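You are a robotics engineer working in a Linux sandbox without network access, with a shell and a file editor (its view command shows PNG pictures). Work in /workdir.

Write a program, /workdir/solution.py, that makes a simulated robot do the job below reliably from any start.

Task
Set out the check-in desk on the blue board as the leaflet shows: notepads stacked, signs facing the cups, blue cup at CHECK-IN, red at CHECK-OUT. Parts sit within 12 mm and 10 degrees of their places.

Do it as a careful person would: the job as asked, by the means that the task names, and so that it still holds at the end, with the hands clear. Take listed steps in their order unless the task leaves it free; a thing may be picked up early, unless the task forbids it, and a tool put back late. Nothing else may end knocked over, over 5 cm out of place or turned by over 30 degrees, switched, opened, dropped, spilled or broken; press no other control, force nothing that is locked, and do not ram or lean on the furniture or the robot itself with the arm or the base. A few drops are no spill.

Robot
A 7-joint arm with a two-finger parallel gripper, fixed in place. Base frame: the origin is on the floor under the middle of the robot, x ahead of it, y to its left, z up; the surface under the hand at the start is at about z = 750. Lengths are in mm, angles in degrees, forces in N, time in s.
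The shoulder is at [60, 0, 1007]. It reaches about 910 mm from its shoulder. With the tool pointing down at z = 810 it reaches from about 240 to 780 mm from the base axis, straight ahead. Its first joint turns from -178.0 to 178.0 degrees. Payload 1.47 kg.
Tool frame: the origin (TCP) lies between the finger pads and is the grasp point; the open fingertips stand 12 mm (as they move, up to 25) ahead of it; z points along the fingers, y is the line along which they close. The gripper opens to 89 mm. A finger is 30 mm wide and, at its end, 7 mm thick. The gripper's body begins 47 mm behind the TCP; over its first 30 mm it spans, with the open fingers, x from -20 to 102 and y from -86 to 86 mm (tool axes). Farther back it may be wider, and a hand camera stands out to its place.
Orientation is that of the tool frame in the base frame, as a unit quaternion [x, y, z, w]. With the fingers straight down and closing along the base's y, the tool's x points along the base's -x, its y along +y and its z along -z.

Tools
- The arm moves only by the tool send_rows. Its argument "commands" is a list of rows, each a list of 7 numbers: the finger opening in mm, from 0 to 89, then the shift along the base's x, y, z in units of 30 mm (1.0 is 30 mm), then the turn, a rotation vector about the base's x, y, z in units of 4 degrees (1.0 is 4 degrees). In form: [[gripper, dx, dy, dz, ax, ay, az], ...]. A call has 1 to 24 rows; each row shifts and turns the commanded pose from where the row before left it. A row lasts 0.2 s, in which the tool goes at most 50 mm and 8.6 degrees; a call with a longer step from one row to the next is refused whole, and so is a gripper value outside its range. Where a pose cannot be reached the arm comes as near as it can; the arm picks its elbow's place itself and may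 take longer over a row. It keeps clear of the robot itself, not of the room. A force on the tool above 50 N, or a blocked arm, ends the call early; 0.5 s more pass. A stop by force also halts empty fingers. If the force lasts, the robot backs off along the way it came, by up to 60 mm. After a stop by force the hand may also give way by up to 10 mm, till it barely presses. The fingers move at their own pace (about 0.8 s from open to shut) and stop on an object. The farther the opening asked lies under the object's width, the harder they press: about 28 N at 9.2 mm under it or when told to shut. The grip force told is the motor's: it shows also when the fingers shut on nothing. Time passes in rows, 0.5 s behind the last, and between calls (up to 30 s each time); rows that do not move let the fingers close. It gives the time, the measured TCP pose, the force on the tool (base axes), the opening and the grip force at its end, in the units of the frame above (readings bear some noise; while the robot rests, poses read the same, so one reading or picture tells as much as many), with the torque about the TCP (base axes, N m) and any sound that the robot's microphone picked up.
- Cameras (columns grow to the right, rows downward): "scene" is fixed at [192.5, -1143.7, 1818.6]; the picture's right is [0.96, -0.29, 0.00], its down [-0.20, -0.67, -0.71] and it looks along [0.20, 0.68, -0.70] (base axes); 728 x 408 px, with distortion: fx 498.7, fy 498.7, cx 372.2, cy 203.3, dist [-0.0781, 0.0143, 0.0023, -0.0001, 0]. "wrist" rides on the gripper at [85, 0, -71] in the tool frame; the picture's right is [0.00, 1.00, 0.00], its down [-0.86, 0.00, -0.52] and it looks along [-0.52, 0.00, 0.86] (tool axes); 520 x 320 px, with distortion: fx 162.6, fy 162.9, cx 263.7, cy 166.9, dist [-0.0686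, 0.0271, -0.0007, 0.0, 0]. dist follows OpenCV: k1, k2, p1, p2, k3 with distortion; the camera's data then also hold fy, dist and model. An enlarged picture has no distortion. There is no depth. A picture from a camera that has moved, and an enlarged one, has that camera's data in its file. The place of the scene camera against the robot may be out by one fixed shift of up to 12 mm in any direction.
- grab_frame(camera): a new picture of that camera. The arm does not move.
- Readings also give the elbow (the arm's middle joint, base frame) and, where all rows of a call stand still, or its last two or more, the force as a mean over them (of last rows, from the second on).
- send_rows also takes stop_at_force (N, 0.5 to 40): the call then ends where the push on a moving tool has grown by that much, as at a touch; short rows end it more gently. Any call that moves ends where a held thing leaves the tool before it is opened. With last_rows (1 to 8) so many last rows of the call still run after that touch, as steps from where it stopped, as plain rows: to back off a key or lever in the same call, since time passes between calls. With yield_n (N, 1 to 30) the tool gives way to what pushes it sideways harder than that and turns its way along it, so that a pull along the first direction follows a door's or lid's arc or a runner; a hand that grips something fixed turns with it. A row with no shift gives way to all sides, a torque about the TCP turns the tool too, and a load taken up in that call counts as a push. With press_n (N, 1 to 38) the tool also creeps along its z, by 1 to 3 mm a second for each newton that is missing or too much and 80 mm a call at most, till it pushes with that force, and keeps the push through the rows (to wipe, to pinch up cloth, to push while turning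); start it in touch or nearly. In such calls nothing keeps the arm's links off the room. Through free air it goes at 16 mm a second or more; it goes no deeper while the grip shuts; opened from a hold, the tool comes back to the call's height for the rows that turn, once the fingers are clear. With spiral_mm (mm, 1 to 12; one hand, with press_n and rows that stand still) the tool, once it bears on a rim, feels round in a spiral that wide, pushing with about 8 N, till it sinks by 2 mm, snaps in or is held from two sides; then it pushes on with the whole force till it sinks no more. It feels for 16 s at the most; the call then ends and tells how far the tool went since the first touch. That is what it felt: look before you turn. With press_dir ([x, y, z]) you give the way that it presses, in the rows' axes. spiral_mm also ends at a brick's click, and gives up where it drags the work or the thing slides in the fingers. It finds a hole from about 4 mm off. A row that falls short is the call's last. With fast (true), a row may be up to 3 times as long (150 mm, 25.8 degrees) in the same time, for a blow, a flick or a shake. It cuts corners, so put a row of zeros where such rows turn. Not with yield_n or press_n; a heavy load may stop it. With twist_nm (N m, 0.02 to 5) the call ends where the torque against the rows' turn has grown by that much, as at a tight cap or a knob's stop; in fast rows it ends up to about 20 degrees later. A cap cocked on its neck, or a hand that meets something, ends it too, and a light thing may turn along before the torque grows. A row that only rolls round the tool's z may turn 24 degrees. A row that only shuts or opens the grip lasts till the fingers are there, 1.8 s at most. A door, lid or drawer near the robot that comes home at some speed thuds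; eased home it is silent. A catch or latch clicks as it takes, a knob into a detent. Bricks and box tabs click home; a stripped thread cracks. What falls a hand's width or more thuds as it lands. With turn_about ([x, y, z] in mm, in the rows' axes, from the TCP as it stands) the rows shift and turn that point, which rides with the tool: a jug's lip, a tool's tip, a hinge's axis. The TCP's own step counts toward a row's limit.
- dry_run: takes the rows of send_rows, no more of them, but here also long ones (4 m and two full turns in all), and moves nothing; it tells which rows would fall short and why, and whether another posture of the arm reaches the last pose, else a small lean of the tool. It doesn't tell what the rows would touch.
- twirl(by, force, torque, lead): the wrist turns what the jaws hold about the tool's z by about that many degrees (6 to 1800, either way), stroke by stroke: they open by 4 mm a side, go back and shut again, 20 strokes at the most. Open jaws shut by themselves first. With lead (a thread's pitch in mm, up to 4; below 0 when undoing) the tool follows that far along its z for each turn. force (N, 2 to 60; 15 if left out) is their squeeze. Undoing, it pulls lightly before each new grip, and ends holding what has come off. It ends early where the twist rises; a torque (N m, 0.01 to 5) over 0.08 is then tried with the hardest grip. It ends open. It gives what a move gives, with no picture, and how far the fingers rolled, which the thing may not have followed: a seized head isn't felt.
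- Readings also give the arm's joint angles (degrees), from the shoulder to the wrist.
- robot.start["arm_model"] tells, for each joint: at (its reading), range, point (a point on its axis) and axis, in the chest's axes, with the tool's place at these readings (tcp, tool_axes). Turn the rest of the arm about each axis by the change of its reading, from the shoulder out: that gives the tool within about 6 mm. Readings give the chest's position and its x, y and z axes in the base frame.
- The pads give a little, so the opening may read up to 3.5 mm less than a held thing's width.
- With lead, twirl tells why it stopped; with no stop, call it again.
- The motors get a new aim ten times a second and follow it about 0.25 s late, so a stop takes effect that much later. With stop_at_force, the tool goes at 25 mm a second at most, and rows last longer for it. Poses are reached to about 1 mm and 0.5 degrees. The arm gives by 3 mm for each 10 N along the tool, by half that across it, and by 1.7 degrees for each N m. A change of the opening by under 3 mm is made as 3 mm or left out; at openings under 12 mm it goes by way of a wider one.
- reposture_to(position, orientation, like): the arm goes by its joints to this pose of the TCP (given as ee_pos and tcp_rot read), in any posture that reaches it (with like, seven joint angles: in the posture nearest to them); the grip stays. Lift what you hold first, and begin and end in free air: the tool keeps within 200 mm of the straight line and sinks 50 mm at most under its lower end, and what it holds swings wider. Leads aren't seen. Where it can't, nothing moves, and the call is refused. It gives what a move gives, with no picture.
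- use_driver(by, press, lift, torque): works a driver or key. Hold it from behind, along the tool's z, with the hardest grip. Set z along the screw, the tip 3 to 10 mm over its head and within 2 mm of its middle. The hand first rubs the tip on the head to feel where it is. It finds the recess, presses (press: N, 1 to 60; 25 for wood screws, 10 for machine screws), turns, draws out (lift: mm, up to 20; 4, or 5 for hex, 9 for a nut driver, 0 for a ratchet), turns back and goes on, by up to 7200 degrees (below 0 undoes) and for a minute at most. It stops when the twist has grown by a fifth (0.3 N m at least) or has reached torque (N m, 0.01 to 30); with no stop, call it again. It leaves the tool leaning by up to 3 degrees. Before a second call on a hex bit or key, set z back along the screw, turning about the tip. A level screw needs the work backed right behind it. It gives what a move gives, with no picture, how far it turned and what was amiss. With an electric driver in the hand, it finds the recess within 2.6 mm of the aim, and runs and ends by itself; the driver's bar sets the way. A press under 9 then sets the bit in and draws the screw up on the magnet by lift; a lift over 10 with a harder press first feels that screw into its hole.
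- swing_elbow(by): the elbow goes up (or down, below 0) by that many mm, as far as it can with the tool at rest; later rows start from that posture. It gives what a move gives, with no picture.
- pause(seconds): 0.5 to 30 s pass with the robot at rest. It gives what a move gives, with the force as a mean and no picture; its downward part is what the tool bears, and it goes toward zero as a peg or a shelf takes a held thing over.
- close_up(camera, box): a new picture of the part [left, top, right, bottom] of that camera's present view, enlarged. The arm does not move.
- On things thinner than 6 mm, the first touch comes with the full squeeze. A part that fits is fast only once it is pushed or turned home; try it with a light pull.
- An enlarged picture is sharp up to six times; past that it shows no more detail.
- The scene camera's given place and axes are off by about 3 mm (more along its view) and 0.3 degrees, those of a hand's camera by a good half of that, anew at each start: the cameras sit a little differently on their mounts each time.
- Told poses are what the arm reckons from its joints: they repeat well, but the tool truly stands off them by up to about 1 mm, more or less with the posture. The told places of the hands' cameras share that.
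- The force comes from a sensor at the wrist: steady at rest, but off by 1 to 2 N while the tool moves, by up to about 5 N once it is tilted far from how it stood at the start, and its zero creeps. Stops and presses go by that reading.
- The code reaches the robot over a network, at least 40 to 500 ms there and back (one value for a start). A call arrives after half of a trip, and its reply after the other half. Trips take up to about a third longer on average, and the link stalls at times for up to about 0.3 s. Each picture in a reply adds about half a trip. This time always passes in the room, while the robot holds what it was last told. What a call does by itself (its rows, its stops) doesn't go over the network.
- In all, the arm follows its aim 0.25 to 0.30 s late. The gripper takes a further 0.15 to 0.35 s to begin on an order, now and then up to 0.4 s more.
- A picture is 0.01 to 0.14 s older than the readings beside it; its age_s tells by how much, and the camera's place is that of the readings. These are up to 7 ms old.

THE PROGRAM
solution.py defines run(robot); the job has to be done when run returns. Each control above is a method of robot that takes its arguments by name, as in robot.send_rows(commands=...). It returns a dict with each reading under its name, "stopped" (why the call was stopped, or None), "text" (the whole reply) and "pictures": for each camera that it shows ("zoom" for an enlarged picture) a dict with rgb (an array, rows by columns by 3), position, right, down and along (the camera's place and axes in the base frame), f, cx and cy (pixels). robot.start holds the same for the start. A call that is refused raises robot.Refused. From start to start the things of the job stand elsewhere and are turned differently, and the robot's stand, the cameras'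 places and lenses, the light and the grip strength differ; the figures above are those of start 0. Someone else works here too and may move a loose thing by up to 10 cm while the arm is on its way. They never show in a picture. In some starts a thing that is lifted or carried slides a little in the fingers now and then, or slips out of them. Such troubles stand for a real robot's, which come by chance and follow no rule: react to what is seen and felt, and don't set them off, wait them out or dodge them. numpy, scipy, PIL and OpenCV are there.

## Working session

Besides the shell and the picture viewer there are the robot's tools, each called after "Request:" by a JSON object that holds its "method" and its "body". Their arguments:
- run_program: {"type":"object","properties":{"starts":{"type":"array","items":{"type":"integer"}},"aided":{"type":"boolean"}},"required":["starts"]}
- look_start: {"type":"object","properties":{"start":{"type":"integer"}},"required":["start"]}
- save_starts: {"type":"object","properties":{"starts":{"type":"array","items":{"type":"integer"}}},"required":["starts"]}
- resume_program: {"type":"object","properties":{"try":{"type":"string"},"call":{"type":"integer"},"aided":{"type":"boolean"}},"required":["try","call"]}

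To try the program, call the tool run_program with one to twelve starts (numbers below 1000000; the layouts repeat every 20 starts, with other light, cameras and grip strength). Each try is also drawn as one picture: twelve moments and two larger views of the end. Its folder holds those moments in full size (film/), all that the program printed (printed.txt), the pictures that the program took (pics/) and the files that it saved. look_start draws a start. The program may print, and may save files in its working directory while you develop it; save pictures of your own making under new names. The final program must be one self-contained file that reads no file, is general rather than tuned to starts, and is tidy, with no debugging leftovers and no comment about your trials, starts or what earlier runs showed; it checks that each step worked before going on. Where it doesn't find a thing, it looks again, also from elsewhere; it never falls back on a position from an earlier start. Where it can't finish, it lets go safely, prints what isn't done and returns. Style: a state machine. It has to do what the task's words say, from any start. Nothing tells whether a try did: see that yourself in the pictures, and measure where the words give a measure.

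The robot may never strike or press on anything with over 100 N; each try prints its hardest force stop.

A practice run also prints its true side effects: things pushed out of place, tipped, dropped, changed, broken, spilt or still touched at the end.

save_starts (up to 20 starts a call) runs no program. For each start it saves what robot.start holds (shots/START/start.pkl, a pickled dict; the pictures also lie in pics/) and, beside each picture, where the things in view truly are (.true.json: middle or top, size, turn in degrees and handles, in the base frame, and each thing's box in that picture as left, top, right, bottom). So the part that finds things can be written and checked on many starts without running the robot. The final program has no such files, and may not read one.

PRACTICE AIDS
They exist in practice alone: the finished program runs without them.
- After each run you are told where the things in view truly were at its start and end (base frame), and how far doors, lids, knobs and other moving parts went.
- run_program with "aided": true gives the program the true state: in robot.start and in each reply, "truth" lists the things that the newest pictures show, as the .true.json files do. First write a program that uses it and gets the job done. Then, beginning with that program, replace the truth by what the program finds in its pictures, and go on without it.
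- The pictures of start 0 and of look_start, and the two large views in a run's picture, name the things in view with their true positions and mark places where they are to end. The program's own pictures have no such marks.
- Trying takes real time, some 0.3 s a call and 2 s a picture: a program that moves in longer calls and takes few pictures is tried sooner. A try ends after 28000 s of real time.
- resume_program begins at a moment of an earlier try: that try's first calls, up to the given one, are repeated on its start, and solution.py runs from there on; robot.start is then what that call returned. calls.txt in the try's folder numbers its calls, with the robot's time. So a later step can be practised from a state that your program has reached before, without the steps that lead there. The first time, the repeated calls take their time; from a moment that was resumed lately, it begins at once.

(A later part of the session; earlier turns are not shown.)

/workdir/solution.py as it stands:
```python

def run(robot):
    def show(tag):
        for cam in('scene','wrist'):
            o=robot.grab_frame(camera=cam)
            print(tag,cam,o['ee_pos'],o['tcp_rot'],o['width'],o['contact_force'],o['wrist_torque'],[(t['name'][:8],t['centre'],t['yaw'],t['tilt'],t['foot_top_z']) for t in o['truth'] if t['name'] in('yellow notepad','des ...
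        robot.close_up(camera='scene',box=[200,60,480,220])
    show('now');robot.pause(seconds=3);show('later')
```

```bash
cd /workdir && ls && cat build.sh && wc -l src/*.py
```

```text
__pycache__
build.sh
dev
old
pics
runs
shots
solution.py
src
start0
#!/bin/bash
# ./build.sh dev [extra files]  -> solution.py with harness;  ./build.sh final -> stripped
cd /workdir
if [ "$1" = dev ]; then shift; cat src/[a-g]_*.py dev/harness.py "$@" > solution.py
else cat src/[a-g]_*.py | grep -v '^ *DBG(' > solution.py; fi
python3 -m py_compile solution.py && wc -l solution.py
  373 src/a_core.py
  340 src/b_plan.py
  162 src/c_see.py
  234 src/d_view.py
  199 src/e_find.py
  237 src/f_desk.py
  373 src/g_job.py
 1918 total
```

```bash
cd /workdir && cat src/a_core.py src/b_plan.py
```

```text
"""Sets out the check-in desk on the blue board, in the order of the leaflet."""
import itertools
from dataclasses import dataclass, replace
from enum import Enum
from functools import cache, cached_property

import cv2
import numpy as np
from scipy.spatial import ConvexHull
from scipy.spatial.transform import Rotation

# --------------------------------------------------------------------------
# Frames (4 x 4 matrices; mm and degrees)
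# --------------------------------------------------------------------------


def shift(x=0.0, y=0.0, z=0.0):
    T = np.eye(4)
    T[:3, 3] = x, y, z
    return T


def turn(axis, angle):
    T = np.eye(4)
    T[:3, :3] = Rotation.from_euler(axis, angle, degrees=True).as_matrix()
    return T


def flat(x, y, z, yaw):
    return shift(x, y, z) @ turn("z", yaw)


def apply(T, points):
    return np.asarray(points, float) @ T[:3, :3].T + T[:3, 3]


def inverse(T):
    return np.linalg.inv(T)


def wrap(angle):
    return (angle + 180.0) % 360.0 - 180.0


def yaw_of(T):
    return np.degrees(np.arctan2(T[1, 0], T[0, 0]))


def tilt_of(T):
    return np.degrees(np.arccos(np.clip(T[2, 2], -1, 1)))


def difference(A, B):
    """The shift and the rotation vector that lead from frame A to frame B."""
    return B[:3, 3] - A[:3, 3], Rotation.from_matrix(B[:3, :3] @ A[:3, :3].T).as_rotvec(degrees=True)


def blend(A, B, t):
    move, spin = difference(A, B)
    T = shift(*(A[:3, 3] + t * move))
    T[:3, :3] = Rotation.from_rotvec(t * spin, degrees=True).as_matrix() @ A[:3, :3]
    return T


def line(A, B, step=20.0, swing=5.0):
    """Frames from A (left out) to B, no farther apart than the given step and swing."""
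    move, spin = difference(A, B)
    n = max(1, int(np.ceil(max(np.linalg.norm(move) / step, np.linalg.norm(spin) / swing))))
    return [blend(A, B, (i + 1) / n) for i in range(n)]


def leaning(heading, lean, roll=0.0):
    """The tool pointing down, its tip swung towards `heading` by `lean`, the camera on that side."""
    return turn("z", heading) @ turn("y", -lean) @ turn("x", 180) @ turn("z", roll)


# --------------------------------------------------------------------------
# Shapes of the parts, and their places as the leaflet shows them
# --------------------------------------------------------------------------

TABLE = 750.0
BOARD_THICKNESS = 6.0
RAIL_HEIGHT = 24.0
RACK_BACK = 185.5
PAD_DEPTH, PAD_WIDTH, PAD_THICKNESS = 177.0, 210.0, 5.6
PAD_REST, SIGN_REST = 40.0, 20.0
SIGN_DEPTH, SIGN_WIDTH, SIGN_FACE, SIGN_LEAN = 67.0, 206.0, 55.5, 34.0
SIGN_SAG = 2.0   # a sign that hangs by its face lands this much nearer
HOLDER_FLOOR, NESTING = 4.0, 8.3


def box(x0, x1, y0, y1, z0, z1):
    return "box", np.array([x0 + x1, y0 + y1, z0 + z1]) / 2, np.array([x1 - x0, y1 - y0, z1 - z0]) / 2


def drum(radius, z0, z1):
    return "drum", np.array([0, 0, z0 + z1]) / 2, np.array([radius, radius, (z1 - z0) / 2])


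# A part's frame lies in the middle of its foot, with x pointing away from the robot once it is placed.
SOLIDS = {
    "pot": [drum(46, 0, 100)],
    "eraser": [box(-70, 70, -26, 26, 0, 38)],
    "notepad": [box(-89, 89, -105, 105, 0, 6)],
    "sign": [box(-34, 34, -103, 103, 0, 2), box(-34, -14, -103, 103, 0, 28), box(-18, 0, -103, 103, 0, 47)],
    "holder": [drum(30, 0, 31)],
    "cup": [drum(29, 0, 40), drum(34, 40, 80)],
    "gel": [drum(21, 0, 80), drum(13, 80, 104)],
    "notepad rest": [box(-60, 60, -68, 68, -PAD_REST, 0)],
    "sign rest": [box(-40, 40, -68, 68, -SIGN_REST, 0)],
    "rack": [box(24, RACK_BACK, 52, 68, 0, RAIL_HEIGHT), box(24, RACK_BACK, -68, -52, 0, RAIL_HEIGHT),
             box(RACK_BACK, RACK_BACK + 10, -105, 105, 0, 40)],
    "board": [box(-200, 200, -270, 270, -200, 0)],
    "table": [box(-2000, 2000, -2000, 2000, -500, 0)],
    "robot": [(shape, middle + offset, half) for offset, (shape, middle, half) in (
        ((60, 0, 0), drum(66, 700, 1067)), ((-105, 178, 0), drum(30, 700, 1600)),
        ((0, 0, 0), box(-140, 160, -125, 235, 600, 742)))],
    "screen": [box(0, 200, -270, 270, -50, 300)],
}
MAST = np.array([(-105, 178, 740), (-105, 178, 1600)])
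ROBOT = [("robot", np.eye(4))]
GROUND = ("table", "board")
ROUND = ("pot", "holder", "cup", "gel")
PAD_PLACE = RACK_BACK - PAD_DEPTH / 2
OVERHANG = {"lower notepad": 16, "upper notepad": 32}   # how far short of its place each is set down

# Name, kind and place in the board's frame, in the order of the leaflet's steps.
LEAFLET = [
    ("pen pot", "pot", (115, 200, 0)),
    ("eraser", "eraser", (115, -200, 0)),
    ("lower notepad", "notepad", (PAD_PLACE, 0, RAIL_HEIGHT)),
    ("upper notepad", "notepad", (PAD_PLACE, 0, RAIL_HEIGHT + PAD_THICKNESS)),
    ("CHECK-IN sign", "sign", (-50, 150, 0)),
    ("CHECK-OUT sign", "sign", (-50, -150, 0)),
    ("CHECK-IN holder", "holder", (-140, 150, 0)),
    ("CHECK-OUT holder", "holder", (-140, -150, 0)),
    ("blue cup", "cup", (-140, 150, HOLDER_FLOOR)),
    ("red cup", "cup", (-140, -150, HOLDER_FLOOR)),
    ("hand gel", "gel", (-140, 0, 0)),
]


def distance(obstacles, points):
    """Distance from each point to the nearest of the obstacles, given as (kind, frame)."""
    nearest = np.full(points.shape[:-1], np.inf)
    for kind, T in obstacles:
        local = (points - T[:3, 3]) @ T[:3, :3]
        for shape, middle, half in SOLIDS[kind]:
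            d = np.abs(local - middle)
            if shape == "drum":
                d = np.stack([np.hypot(d[..., 0], d[..., 1]), d[..., 2]], -1) - half[1:]
            else:
                d = d - half
            nearest = np.minimum(nearest, np.linalg.norm(np.maximum(d, 0), axis=-1) + np.minimum(d.max(-1), 0))
    return nearest


def hull_points(kind):
    """Points on the outside of a part, as rows of x, y, z and a radius of zero."""
    points = []
    for shape, middle, half in SOLIDS[kind]:
        if shape == "drum":
            angles = np.radians(np.arange(0, 360, 30))
            unit = [(np.cos(a), np.sin(a), z) for a in angles for z in (-1, 0, 1)] + [(0, 0, -1)]
        else:
            unit = list(itertools.product(*(np.linspace(-1, 1, 2 + int(h / 13)) for h in half)))
        points.append(middle + half * np.array(unit))
    return np.pad(np.vstack(points), ((0, 0), (0, 1)))


# --------------------------------------------------------------------------
# Model of the hand and the arm
# --------------------------------------------------------------------------

CAMERA_IN_TOOL = np.array([85.0, 0.0, -71.0])
WRIST_IN_TOOL = np.array([0.0, 0.0, -247.0])
FINGER_WIDTH = 30.0


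def fingertip(opening):
    """How far the fingertips stand ahead of the TCP."""
    return float(np.interp(opening, [0, 25, 50, 70, 89], [24, 24, 22, 18.5, 12]))


def hand_points(opening):
    """Spheres (x, y, z, radius in the tool frame) that outline the hand."""
    tip, half = fingertip(opening), opening / 2
    knuckle_y = np.interp(opening, [4, 25, 50, 89], [54, 63, 73, 86])
    knuckle_z = np.interp(opening, [4, 25, 50, 89], [-39, -42, -52, -70])
    side = [(x, half + y, tip - z, 0) for x in (-15, 0, 15) for y in (0, 7) for z in (0, 20, 40)]
    side += [(x, half + 14, tip - z, 0) for x in (-8, 8) for z in (9, 28)]
    side += [(0, half + 12, tip - 47, 10), (0, half + 26, tip - 60, 9),
             (0, knuckle_y - 5, knuckle_z - 5, 7), (0, knuckle_y - 9, knuckle_z - 18, 8)]
    side += [(x * hx, y, z, 8) for z, hx in ((-55, 16), (-80, 20), (-110, 25), (-145, 29))
             for x in (-1, 0, 1) for y in (15, 42)]
    side += [(-55, 17, z, 0) for z in (-82, -120)]
    side = np.array(side, float)
    rest = [(91, 0, -84, 23), (60, 0, -110, 10), (0, 0, -180, 48), (0, 0, -220, 46), (0, 0, -260, 50)]
    return np.vstack([side, side * [1, -1, 1, 1], rest])


def clearance(obstacles, frames, spheres):
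    """The least gap between the obstacles and the spheres, for each of the frames that carry them."""
    frames = np.reshape(frames, (-1, 4, 4))
    points = spheres[:, :3] @ frames[:, :3, :3].transpose(0, 2, 1) + frames[:, None, :3, 3]
    return (distance(obstacles, points) - spheres[:, 3]).min(1)


class Kinematics:
    """Forward and inverse kinematics for many postures at once."""

    def __init__(self, start):
        model = start["arm_model"]
        chest = shift(*start["chest position"])
        chest[:3, :3] = np.array(start["chest axes"], float).T
        self.zero = np.array(model["at"], float)
        self.low, self.high = np.array(model["range"], float).T
        self.points = apply(chest, model["point"])
        axes = np.array(model["axis"], float) @ chest[:3, :3].T
        self.axes = axes / np.linalg.norm(axes, axis=1, keepdims=True)
        self.tool = shift(*apply(chest, model["tcp"]))
        self.tool[:3, :3] = Rotation.from_matrix(chest[:3, :3] @ np.array(model["tool_axes"], float).T).as_matrix()
        self.shoulder = self.points[1]

    def forward(self, q):
        """Tool frames, and a point and the axis of each joint."""
        R, t = np.tile(np.eye(3), (len(q), 1, 1)), np.zeros((len(q), 3))
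        points, axes = [], []
        for i in range(7):
            points.append(R @ self.points[i] + t)
            axes.append(R @ self.axes[i])
            R = R @ Rotation.from_rotvec(np.outer(q[:, i] - self.zero[i], self.axes[i]), degrees=True).as_matrix()
            t = points[-1] - R @ self.points[i]
        T = np.tile(np.eye(4), (len(q), 1, 1))
        T[:, :3, :3], T[:, :3, 3] = R, t
        return T @ self.tool, np.stack(points, 1), np.stack(axes, 1)

    def solve(self, goal, q, rounds=40):
        """Postures near q that reach the goal, with the elbow kept up; and by how much they miss it."""
        q = np.array(q, float)
        for i in range(rounds + 1):
            T, points, axes = self.forward(q)
            spin = Rotation.from_matrix(goal[:3, :3] @ T[:, :3, :3].transpose(0, 2, 1)).as_rotvec()
            error = np.hstack([goal[:3, 3] - T[:, :3, 3], 200 * spin])
            if i == rounds:
                return q, np.linalg.norm(error, axis=1)
            J = np.concatenate([np.cross(axes, T[:, None, :3, 3] - points), 200 * axes], 2).transpose(0, 2, 1)
            J_inv = J.transpose(0, 2, 1) @ np.linalg.inv(J @ J.transpose(0, 2, 1) + 50 * np.eye(6))
            wish = 0.3 * (np.clip(self.low + 20 - q, 0, None) - np.clip(q - self.high + 20, 0, None))
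            wish[:, 2] -= 0.15 * q[:, 2]
            wish = wish[..., None] * (i < rounds - 2)
            step = (np.degrees(J_inv @ error[..., None]) + wish - J_inv @ J @ wish)[..., 0]
            step *= 20 / np.maximum(np.abs(step).max(1, keepdims=True), 20)
            q = np.clip(q + step, self.low + 2, self.high - 2)

    def bearing(self, point):
        return np.degrees(np.arctan2(point[1] - self.shoulder[1], point[0] - self.shoulder[0]))

    def postures(self, goal):
        """The distinct elbow-up postures that reach the goal."""
        heading = self.bearing(apply(goal, WRIST_IN_TOOL))
        seeds = [(heading, 10, 0, 110, q5, q6, q7)
                 for q5, q6 in ((0, 60), (0, -40), (90, 70), (-90, 70), (70, -60), (-70, -60)) for q7 in (-100, 0, 100)]
        q, miss = self.solve(goal, seeds)
        found = []
        for posture in q[(miss < 1) & (np.abs(q[:, 2]) < 60)]:
            if all(np.abs(posture - other).max() > 25 for other in found):
                found.append(posture)
        return np.reshape(found, (-1, 7))

    def follow(self, frames, q):
        """Postures along a path (step, posture, joint) from each first posture, and the strain of each."""
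        track, strain = [], np.zeros(len(q))
        for T in frames:
            reached, miss = self.solve(T, q, 5)
            margin = np.minimum(reached - self.low, self.high - reached)
            strain = np.maximum(strain, 10 * miss + np.clip(np.abs(reached - q).max(1) - 12, 0, None)
                                + np.clip([25, 20, 25, 8, 25, 15, 30] - margin, 0, None).sum(1)
                                + 0.5 * np.abs(reached[:, 3] - reached[:, 3].clip(45, 164)))
            q = reached
            track.append(q)
        return np.array(track), strain

    def forearm_clearance(self, obstacles, q):
        _, points, axes = self.forward(q)
        spheres = [points[:, 4] - axes[:, 4] * back for back in (0, 70, 140, 210)]
        return (distance(obstacles, np.stack(spheres, 1)) - [60, 48, 48, 52]).min(1)

    def elbow_clearance(self, q):
        return (distance(ROBOT, self.forward(q)[1][:, 2:4]) - [30, 58]).min(1)


# --------------------------------------------------------------------------
# Moving the arm
# --------------------------------------------------------------------------


class Trouble(Exception):
    """A step did not go as planned."""


class Arm:
    def __init__(self, robot):
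        self.robot = robot
        self.model = Kinematics(robot.start)
        self.reading = robot.start
        self.opening = float(robot.start["width"])

    @property
    def pose(self):
        T = shift(*self.reading["ee_pos"])
        T[:3, :3] = Rotation.from_quat(self.reading["tcp_rot"]).as_matrix()
        return T

    @property
    def joints(self):
        return np.array(self.reading["joint angles"], float)

    @property
    def width(self):
        return self.reading["width"]

    @property
    def force(self):
        return np.array(self.reading["contact_force"], float)

    def rows(self, frames):
        rows, last = [], self.pose
        for goal in frames:
            for T in line(last, goal, 45, 8):
                move, spin = difference(last, T)
                rows.append([self.opening, *(move / 30).tolist(), *(spin / 4).tolist()])
                last = T
        return rows

    def follow(self, frames, **guard):
        """Runs through the frames, one a row. Tells why it was stopped, or None."""
        rows = self.rows(frames) + [[self.opening] + [0.0] * 6]
        for i in range(0, len(rows), 24):
            self.reading = self.robot.send_rows(commands=rows[i:i + 24], **guard)
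            if self.reading["stopped"]:
                DBG("stopped:", self.reading["stopped"], self.reading["ee_pos"], self.force)
                return self.reading["stopped"]
        DBG("  at", np.round(frames[-1][:3, 3], 1), "err", *np.round(difference(frames[-1], self.pose), 1), "F", self.force, "w", self.width, "q", self.joints.round().astype(int))
        return None

    def move(self, goal, step=25.0, swing=5.0, **guard):
        return self.follow(line(self.pose, goal, step, swing), **guard)

    def misses(self, goal, by=4.0):
        move, spin = difference(self.pose, goal)
        return np.linalg.norm(move) > by or np.linalg.norm(spin) > by / 2

    def grip(self, opening):
        """Asks for an opening, and waits till the fingers stand still."""
        self.opening = float(opening)
        self.reading = self.robot.send_rows(commands=[[self.opening] + [0.0] * 6] * 3)
        for _ in range(4):
            before = self.width
            self.rest()
            if abs(self.width - before) < 2:
                break
        DBG("  grip", opening, "->", self.width, self.reading["gripper_force"], "F", self.force, self.reading["wrist_torque"], self.reading["ee_pos"])
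< truncated lines 364-463 >
...t(pivot - PAD_DEPTH / 2) @ turn("y", angle) @ shift(-pivot)

        edge = shift(-PAD_DEPTH / 2)
        entry = edge @ jaws(25, 10)
        lifted = tilted(PAD_DEPTH / 2 + 60, lift) @ jaws(0, PAD_THICKNESS / 2)
        down = shift(-overhang, 0, -1) @ edge @ jaws(34, 13)
        grasps.append(Grasp([shift(-50, 0, 25) @ entry, entry, lifted], edge @ jaws(0, PAD_THICKNESS / 2),
                            shift(-overhang) @ tilted(PAD_DEPTH, pitch) @ jaws(0, PAD_THICKNESS / 2),
                            [down, shift(-38, 0, 12) @ down], 28, 0, 26, (1.5, 9),
                            (lift - 12) / 2 + (pitch - 12) / 6 + skew ** 2 / 200))
    return grasps


def grasps_for(name, kind, fallen):
    def leans(*angles):
        return list(itertools.product(angles, (0, 180) if fallen else (0,)))

    steep = leans(45, 60, 75, 90) if fallen else []
    from_below = leans(90, 105, 120, 135, 155) if fallen else []
    if kind == "pot":
        return wall_grasps(leans(0, 12, 24, 34), 44, 100, 30, 3.5, 26, (0.25, 10)) + wall_grasps(steep[:2], 44, 100, 22, 3.5, 22, (0.25, 12))
    if kind == "eraser":
        along = (0, -10, 10, -28, 28, -45, 45)
        cramped = outer_grasps(leans(0, 12, 24), 31, 4, 52, 62, 40, 60, (0, 180), along)
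        return (outer_grasps(leans(0, 12, 24), 22, 10, 52, 72, 40, 70, (0, 180), along)
                + [replace(grasp, cost=grasp.cost + 12) for grasp in cramped] + tipping_grasps() * fallen)
    if kind == "notepad":
        return notepad_grasps(OVERHANG[name])
    if kind == "sign":
        return sign_grasps()
    if kind == "holder":
        return (outer_grasps(leans(0, 12, 24, 34) + steep, 22, 9, 60, 76, 50, 60)
                + outer_grasps(from_below, 9, 7, 57, 72, 46, 60))
    if kind == "gel":
        return outer_grasps(leans(0, 12, 24, 34), 62, 10, 42, 62, 30, 85) + outer_grasps(steep, 58, 6, 42, 62, 30, 70)
    if name == "red cup" and not fallen:
        return outer_grasps(leans(0), 78.5, 4.5, 66, 80, 56, 45)
    return (outer_grasps(leans(0, 12, 24), 80, 16, 66, 84, 57, 65) + outer_grasps(steep, 58, 8, 63, 84, 56, 70)
            + outer_grasps(from_below, 22, 8, 53, 72, 47, 60))


def load_points(kind, grasp):
    """The hand with the part in it."""
    part = hull_points(kind)
    part[:, :3] = apply(inverse(grasp.hold), part[:, :3])
    return np.vstack([hand_points(grasp.width[1]), part])


def through(frames, step=20.0, swing=5.0):
    return frames[:1] + [T for A, B in zip(frames, frames[1:]) for T in line(A, B, step, swing)]


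@dataclass
class Plan:
    grasp: Grasp
    goal: np.ndarray      # the part's frame when it is set down; a round part may be turned as suits the arm
    posture: np.ndarray   # at the hovering place
    cost: float


class Planner:
    def __init__(self, model):
        self.model = model

    def arc(self, A, B, bulge):
        """The tool's level way from A to over B, with the wrist going round the robot's column."""
        wrists = [apply(T, WRIST_IN_TOOL)[:2] - self.model.shoulder[:2] for T in (A, B)]
        radius = [np.hypot(*wrist) for wrist in wrists]
        bearing = [np.arctan2(wrist[1], wrist[0]) for wrist in wrists]
        aside = (B - A)[1::-1, 3] * (1, -1) / (np.linalg.norm((B - A)[:2, 3]) + 50)
        span = max(np.linalg.norm((B - A)[:2, 3]), np.hypot((bearing[1] - bearing[0]) * max(radius), radius[1] - radius[0]))
        n = int(max(np.hypot(span, 2.5 * bulge) / 22, np.linalg.norm(difference(A, B)[1]) / 4, abs(bearing[1] - bearing[0]) * 15, 3))
        spin, frames = wrap(2 * np.degrees(np.arctan2(*Rotation.from_matrix(B[:3, :3] @ A[:3, :3].T).as_quat()[2:]))), []
        for t in np.linspace(0, 1, n + 1):
            t = 0.5 * t + 0.5 * t * t * (3 - 2 * t)
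            T = turn("z", t * spin) @ blend(A, turn("z", -spin) @ B, t)
            angle, r = np.interp(t, (0, 1), bearing), np.interp(t, (0, 1), radius)
            wrist = self.model.shoulder[:2] + r * np.array([np.cos(angle), np.sin(angle)]) + bulge * np.sin(np.pi * t) * aside
            T[:3, 3] = *(wrist - (T[:3, :3] @ WRIST_IN_TOOL)[:2]), min(A[2, 3], B[2, 3])
            frames.append(T)
        return np.array(frames)

    @staticmethod
    def rises(frames, spheres, obstacles, gap):
        """By how much each frame has to be raised for the spheres to clear the obstacles."""
        rises, raised = np.full(len(frames), 256.0), frames.copy()
        for step in (128, 64, 32, 16, 8, 4):
            raised[:, 2, 3] = frames[:, 2, 3] + rises - step
            rises -= step * (clearance(obstacles, raised, spheres) > gap)
        return rises

    def carry(self, A, B, spheres, obstacles, bulge=0, gap=22.0):
        """A way from A to over B that is no higher than the obstacles call for, or None."""
        frames = self.arc(A, B, bulge)
        rises = self.rises(frames, spheres, obstacles, gap)
        if rises.max() == 256:
            return None
        rises[[0, -1]] = np.maximum(rises[[0, -1]], [A[2, 3], B[2, 3]] - frames[0, 2, 3])
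        apart = np.abs(np.arange(len(frames))[:, None] - np.arange(len(frames)))
        frames[:, 2, 3] += (rises - 14 * np.clip(apart - 1, 0, None)).max(1)
        return line(A, frames[0], 15)[:-1] + list(frames)

    def lowest_carry(self, A, q, B, kind, grasp, obstacles):
        """Of the ways that the arm can follow from the posture q, the one that keeps the part lowest and nearest to the board."""
        spheres, board = load_points(kind, grasp), [o for o in obstacles if o[0] == "board"]
        ways = []
        for bulge in (0, -70, 70, -140, 140, -210, 210):
            way = self.carry(A, B, spheres, obstacles, bulge)
            if way is not None and (not bulge or clearance(ROBOT, way, spheres).min() > 25):
                part = (np.array(way) @ inverse(grasp.hold))[:, :3, 3]
                exposure = (part[:, 2] - TABLE + 0.5 * (distance(board, part * (1, 1, 0) + (0, 0, TABLE - 90)) + 60).clip(0)).mean()
                strain = self.strain(way + line(way[-1], B), np.array([q]), obstacles)[0]
                if strain < 100:
                    ways.append((exposure * (0.5 + len(way) / 50) + 2 * strain, way))
        return min(ways, key=lambda way: way[0])[1] if ways else None

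    def strain(self, frames, q, obstacles):
        """How hard it is for the arm to follow the frames, from each of the first postures."""
        track, strain = self.model.follow(frames, q)
        forearm, elbow = (gaps.reshape(track.shape[:2]).min(0) for gaps in (
            self.model.forearm_clearance(obstacles + ROBOT, track.reshape(-1, 7)), self.model.elbow_clearance(track.reshape(-1, 7))))
        return (strain + np.clip(25 - forearm, 0, None) + 100 * (forearm < 3) + np.clip(10 - elbow, 0, None) / 4
                + np.abs(track[..., [4, 6]]).max(0).sum(1) / 100)

    def best_posture(self, frames, obstacles):
        """The first posture from which the arm follows the frames most easily, and its strain."""
        q = self.model.postures(frames[0])
        if not len(q):
            return None, np.inf
        strain = self.strain(frames, q, obstacles)
        return q[strain.argmin()], strain.min()

    def end_cost(self, part, frames, openings, obstacles):
        """For each grasp, how cramped and how awkward the hand is between its two frames at one end of the way."""
        far, near = np.moveaxis(part @ np.array(frames), 1, 0)
        tools = np.stack([far + t * (near - far) for t in (0, 0.4, 0.65, 0.85, 1)], 1)
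        things = ROBOT + [o for o in obstacles if o[0] not in GROUND and np.linalg.norm((o[1] - part)[:2, 3]) < 500]
        gap, height = np.zeros((2, len(tools)))
        for opening in set(openings):
            some = np.array(openings) == opening
            gap[some], height[some] = (clearance(these, tools[some], hand_points(opening)).reshape(-1, tools.shape[1]).min(1)
                                       for these in (things, [o for o in obstacles if o[0] in GROUND]))
        tools = tools[:, -1]
        wrists = tools[:, :3, 3] + tools[:, :3, :3] @ WRIST_IN_TOOL - self.model.shoulder
        reach = np.linalg.norm(wrists, axis=1)
        camera_side = (tools[:, :2, 0] * wrists[:, :2]).sum(1) / np.linalg.norm(wrists[:, :2], axis=1)
        return (np.clip(20 - gap, 0, None) ** 2 / 20 + np.clip(reach - 640, 0, None) / 10 + 1 - camera_side
                + 100 * ((gap < 1) | (height < 1) | (reach > 725)))

    def goals(self, part, target):
        """The frames in which the part may end at the target, each with a cost."""
        if part.kind not in ROUND:
            return [(target, 0)]
        if part.fallen:
            return [(target @ turn("z", spin), 0) for spin in range(0, 360, 30)]
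        swung = self.model.bearing(target[:3, 3]) - self.model.bearing(part.frame[:3, 3]) + yaw_of(part.frame) - yaw_of(target)
        return [(target @ turn("z", swung + extra), abs(extra) / 60) for extra in (0, -30, 30, -60, 60)]

    def plan(self, desk, part, targets):
        """The grasp and the posture that best suit both ends of the way to one of the targets, or None."""
        source, on_the_way = part.frame, desk.obstacles(desk.moving_with(part))
        grasps = grasps_for(part.name, part.kind, part.fallen)
        if any(tilt_of(target) > 45 for target in targets):
            grasps = [replace(g, way_out=g.way_in[:1]) for g in grasps]
        first = self.end_cost(source, [g.way_in[:2] for g in grasps], [g.opening for g in grasps], desk.around(part, source))
        first += [g.cost + sum(max(0, 15 - np.linalg.norm(difference(tool, source @ g.hold)[1]) / 3) for tool in part.failures())
                  for g in grasps]
        grasps, first = [g for g, cost in zip(grasps, first) if cost < 100], first[first < 100]
        options = []
        for target in targets if grasps else ():
            at_target = desk.around(part, target)
            for goal, extra in self.goals(part, target):
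                last = self.end_cost(goal, [[g.way_out[0], g.landing] for g in grasps], [g.release for g in grasps], at_target)
                options += [(cost, g, goal) for cost, g in zip(first + last + extra, grasps) if cost < 100]
        best = None
        for count, (cost, g, goal) in enumerate(sorted(options, key=lambda option: option[0])[:150]):
            if best and (cost + 3 > best.cost or count >= 40):
                break
            way = self.carry(source @ g.way_in[-1], goal @ g.landing, load_points(part.kind, g), on_the_way)
            if way is not None:
                frames = (through([source @ T for T in g.way_in]) + way[:-1]
                          + through([way[-1]] + [goal @ T for T in [g.landing] + g.way_out]))
                posture, strain = self.best_posture(frames, on_the_way)
                if strain < 100 and (best is None or cost + strain < best.cost):
                    best = Plan(g, goal, posture, cost + strain)
        DBG("  plan", len(grasps), len(options), best and (round(float(best.cost), 1), round(best.grasp.cost, 1), best.grasp.opening, np.round(best.grasp.hold[:3, 2], 2).tolist(), np.round(best.grasp.hold[:3, 3]).tolist(), best.posture.round().tolist(), best.goal[:3, 3].round().tolist()))
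        return best

    def next_move(self, desk, part):
        """A plan that takes the part to its place. Where that is hard, one that stands or lays it in the open."""
        choices = [(0, [desk.target(part)])] if desk.is_ready_for(part) else []
        if part.fallen or not choices:
            spots = desk.spare_spots(part)
            choices.append((20, spots))
            if part.fallen and part.kind in ROUND:
                attitudes = [(heading, LYING) for heading in (180, 90, -90, 0)] + [(0, 180)] * int(tilt_of(part.frame) > 135)
                choices += [(25, [spot @ resting(desk.look(part), turn("z", self.model.bearing(spot[:3, 3]) + heading) @ turn("y", tilt))])
                            for heading, tilt in attitudes for spot in spots[:2]]
        best = None
        for extra, targets in choices:
            if best and best.cost < extra + 15:
                break
            plan = self.plan(desk, part, targets)
            if plan and tilt_of(plan.goal) > 45:
                extra += self.onward_cost(desk, part, plan.goal, tilt_of(plan.goal) > 135)
            if plan and (best is None or plan.cost + extra < best.cost):
                best = replace(plan, cost=plan.cost + extra)
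        return best

    def onward_cost(self, desk, part, frame, inverted):
        """How hard it would be to take the part from the frame to its place."""
        present, part.frame = part.frame, frame
        plan = None if inverted else self.plan(desk, part, [part.place])
        part.frame = present
        return plan.cost if plan else 100 + 200 * inverted

    def swing_is_free(self, q0, q1, spheres, obstacles):
        """Whether the arm stays clear when its joints go evenly from one posture to the other."""
        q = np.linspace(q0, q1, int(np.abs(q1 - q0).max() / 3) + 2)
        tools, steps = self.model.forward(q)[0], np.arange(len(q))
        to_things, to_robot = (np.minimum(clearance(things, tools, spheres), self.model.forearm_clearance(things, q))
                               for things in (obstacles, ROBOT))
        for gaps, margin in ((to_things, 45), (to_robot, 15), (self.model.elbow_clearance(q), 8)):
            needed = np.minimum(margin, np.minimum(gaps[0] - 3 + 1.5 * steps, gaps[-1] - 3 + 1.5 * steps[::-1]))
            if (gaps < needed).any():
                return False
        return True

    def route(self, start, q0, goal, q1, spheres, obstacles):
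        """How far to rise before and to sink after a swing, and the postures that the swing goes through."""
        rises = (0, 50, 100, 160, 220)
        ends = []
        for T, q in ((start, q0), (goal, q1)):
            raised = [(0, q)]
            for rise in rises[1:]:
                (q,), (miss,) = self.model.solve(shift(0, 0, rise) @ T, [q], 12)
                if miss > 2 or self.model.forearm_clearance(ROBOT, q[None])[0] < 5:
                    break
                raised.append((rise, q))
            ends.append(raised)
        pairs = sorted(itertools.product(*ends), key=lambda pair: pair[0][0] + pair[1][0])
        for share in (None, 0.5, 0.0, 1.0):
            for (up, first), (down, last) in pairs:
                postures = [first, last]
                if share is not None:
                    between = first + share * (last - first)
                    bearing = np.clip(self.model.bearing(blend(start, goal, share)[:3, 3]), -70, 70)
                    postures.insert(1, np.array([bearing, -10, 0, 110, between[4] / 2, 60, between[6]]))
                if all(self.swing_is_free(a, b, spheres, obstacles) for a, b in zip(postures, postures[1:])):
                    return up, postures[1:], down
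        return None
```

```bash
cd /workdir && sed -n 360,373p src/a_core.py; sed -n 1,100p src/b_plan.py
```

```text
            self.rest()
            if abs(self.width - before) < 2:
                break
        DBG("  grip", opening, "->", self.width, self.reading["gripper_force"], "F", self.force, self.reading["wrist_torque"], self.reading["ee_pos"])

    def rest(self, seconds=0.5):
        self.reading = self.robot.pause(seconds=seconds)

    def reposture(self, goal, q):
        self.reading = self.robot.reposture_to(
            position=goal[:3, 3].tolist(), orientation=Rotation.from_matrix(goal[:3, :3]).as_quat().tolist(),
            like=np.round(q, 1).tolist())
        DBG("  repo", np.round(goal[:3, 3], 1), "err", *np.round(difference(goal, self.pose), 1), "want", np.round(q).astype(int), "q", self.joints.round().astype(int), self.reading["stopped"])
        return self.reading["stopped"]


# --------------------------------------------------------------------------
# Grasps and paths
# --------------------------------------------------------------------------


EVERY_WAY = range(0, 360, 15)
LYING = 86   # the tilt of a slightly tapered part on its side


@dataclass
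class Grasp:
    """One way to take and set down a part. Frames are the tool's, relative to the part at rest."""
    way_in: list          # the hovering place, the place round the part, and any move before the jaws shut
    hold: np.ndarray      # relative to the part while it is carried
    landing: np.ndarray   # where the part touches down
    way_out: list         # after the jaws have opened
    opening: float        # on the way in
    squeeze: float        # the opening asked while the part is held
    release: float        # on the way out
    width: tuple          # the range that the opening reads while the part is held
    cost: float = 0.0


def plain_grasp(hold, rise, opening, squeeze, width, cost):
    """The hand comes and goes straight over the part; a steep one comes along its fingers, as the part may be lying."""
    above = shift(0, 0, rise) @ hold
    hover = hold @ shift(0, 0, -rise) if hold[2, 2] > -0.75 else above
    return Grasp([hover, hold], hold, hold, [above], opening, squeeze, opening, width, cost)


def wall_grasps(leans, radius, height, depth, taper, opening, width):
    """Pinches of a round wall, one finger inside, the tips `depth` below the rim."""
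    grasps = []
    for heading, side, (lean, roll) in itertools.product(EVERY_WAY, (1, -1), leans):
        hold = (turn("z", heading) @ shift(0, side * radius, height) @ turn("x", -side * taper)
                @ shift(0, 0, -depth / 2) @ leaning(0, lean, roll) @ shift(0, 0, depth / 2 - fingertip(0)))
        grasps.append(plain_grasp(hold, depth + 45, opening, 0, width, lean / 8))
    return grasps


def outer_grasps(leans, height, bite, size, opening, squeeze, rise, headings=EVERY_WAY, along=(0,)):
    """Grips across a part that bear at `height`, with the tips `bite` beyond that."""
    return [plain_grasp(turn("z", heading) @ shift(x, 0, height) @ leaning(0, lean, roll) @ shift(0, 0, bite - fingertip(size)),
                        rise, opening, squeeze, (squeeze - 2, size + 5), lean / 8 + abs(x) / 10)
            for heading, (lean, roll), x in itertools.product(headings, leans, along)]


def tipping_grasps():
    """Grips for an eraser on its side. It is set on an edge, tilted so far that it drops onto its felt."""
    grasps = []
    for side, heading, lean in itertools.product((1, -1), (0, 180), (0, 15, 30)):
        hold = shift(0, side * 19, 19) @ turn("x", -side * 90) @ leaning(heading, lean) @ shift(0, 0, 8 - fingertip(38))
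        landing = shift(0, -side * 26) @ turn("x", side * 40) @ shift(0, side * 26) @ hold
        grasps.append(Grasp([hold @ shift(0, 0, -60), hold], hold, landing, [landing @ shift(0, 0, -50)],
                            58, 26, 48, (28, 43), 10 + lean / 8))
    return grasps


def sign_grasps():
    """Pinches of the sign's face; the card is never squeezed edge to edge.

    Where the arm cannot reach along the face's slope, the closing jaws tip the sign onto its front edge."""
    grasps = []
    for tip, along, slant, side in itertools.product((0, 17, 34), range(-75, 76, 25), (0, 15, 30, 45, 55), (1, -1)):
        on_face = shift(0, along, SIGN_FACE - 12) @ leaning(90 * side, slant) @ shift(0, 0, 8 - fingertip(0))
        face, tipped = (shift(-SIGN_DEPTH / 2) @ turn("y", SIGN_LEAN - t) for t in (0, tip))
        hold, entry = face @ on_face, tipped @ on_face
        landing = shift(SIGN_SAG) @ hold
        opening = 22 + 1.8 * SIGN_FACE * np.sin(np.radians(tip))
        grasps.append(Grasp([shift(*tipped[:3, 2] * 65) @ entry, entry], hold, landing, [shift(*face[:3, 2] * 65) @ landing],
                            opening, 0, 20, (0.25, 4), abs(along) / 20 + slant / 15 + tip / 6))
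    return grasps


def notepad_grasps(overhang):
    """Pinches of the notepad's near edge, which is set down `overhang` short of its place.

    The hand is too deep to lie level over the desk. It comes in pitched down and lifts the edge on its
    lower finger till pad and jaws are parallel; it sets the far edge down first and rolls out the same way."""
    grasps = []
    for lift, pitch, skew, roll in itertools.product((12, 19), (12, 20), (0, -15, 15, -28, 28, -38, 38), (90, -90)):
        def jaws(angle, under):
            """The tool, pitched by the angle, with the edge that far under its middle plane."""
            bite = 24 - 0.15 * abs(skew)
            return turn("y", angle) @ shift(0, 0, under) @ leaning(skew, 90, roll) @ shift(0, 0, bite - fingertip(0))

        def tilted(pivot, angle):
            return shift(pivot - PAD_DEPTH / 2) @ turn("y", angle) @ shift(-pivot)

        edge = shift(-PAD_DEPTH / 2)
        entry = edge @ jaws(25, 10)
        lifted = tilted(PAD_DEPTH / 2 + 60, lift) @ jaws(0, PAD_THICKNESS / 2)
        down = shift(-overhang, 0, -1) @ edge @ jaws(34, 13)
        grasps.append(Grasp([shift(-50, 0, 25) @ entry, entry, lifted], edge @ jaws(0, PAD_THICKNESS / 2),
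                            shift(-overhang) @ tilted(PAD_DEPTH, pitch) @ jaws(0, PAD_THICKNESS / 2),
                            [down, shift(-38, 0, 12) @ down], 28, 0, 26, (1.5, 9),
                            (lift - 12) / 2 + (pitch - 12) / 6 + skew ** 2 / 200))
    return grasps
```

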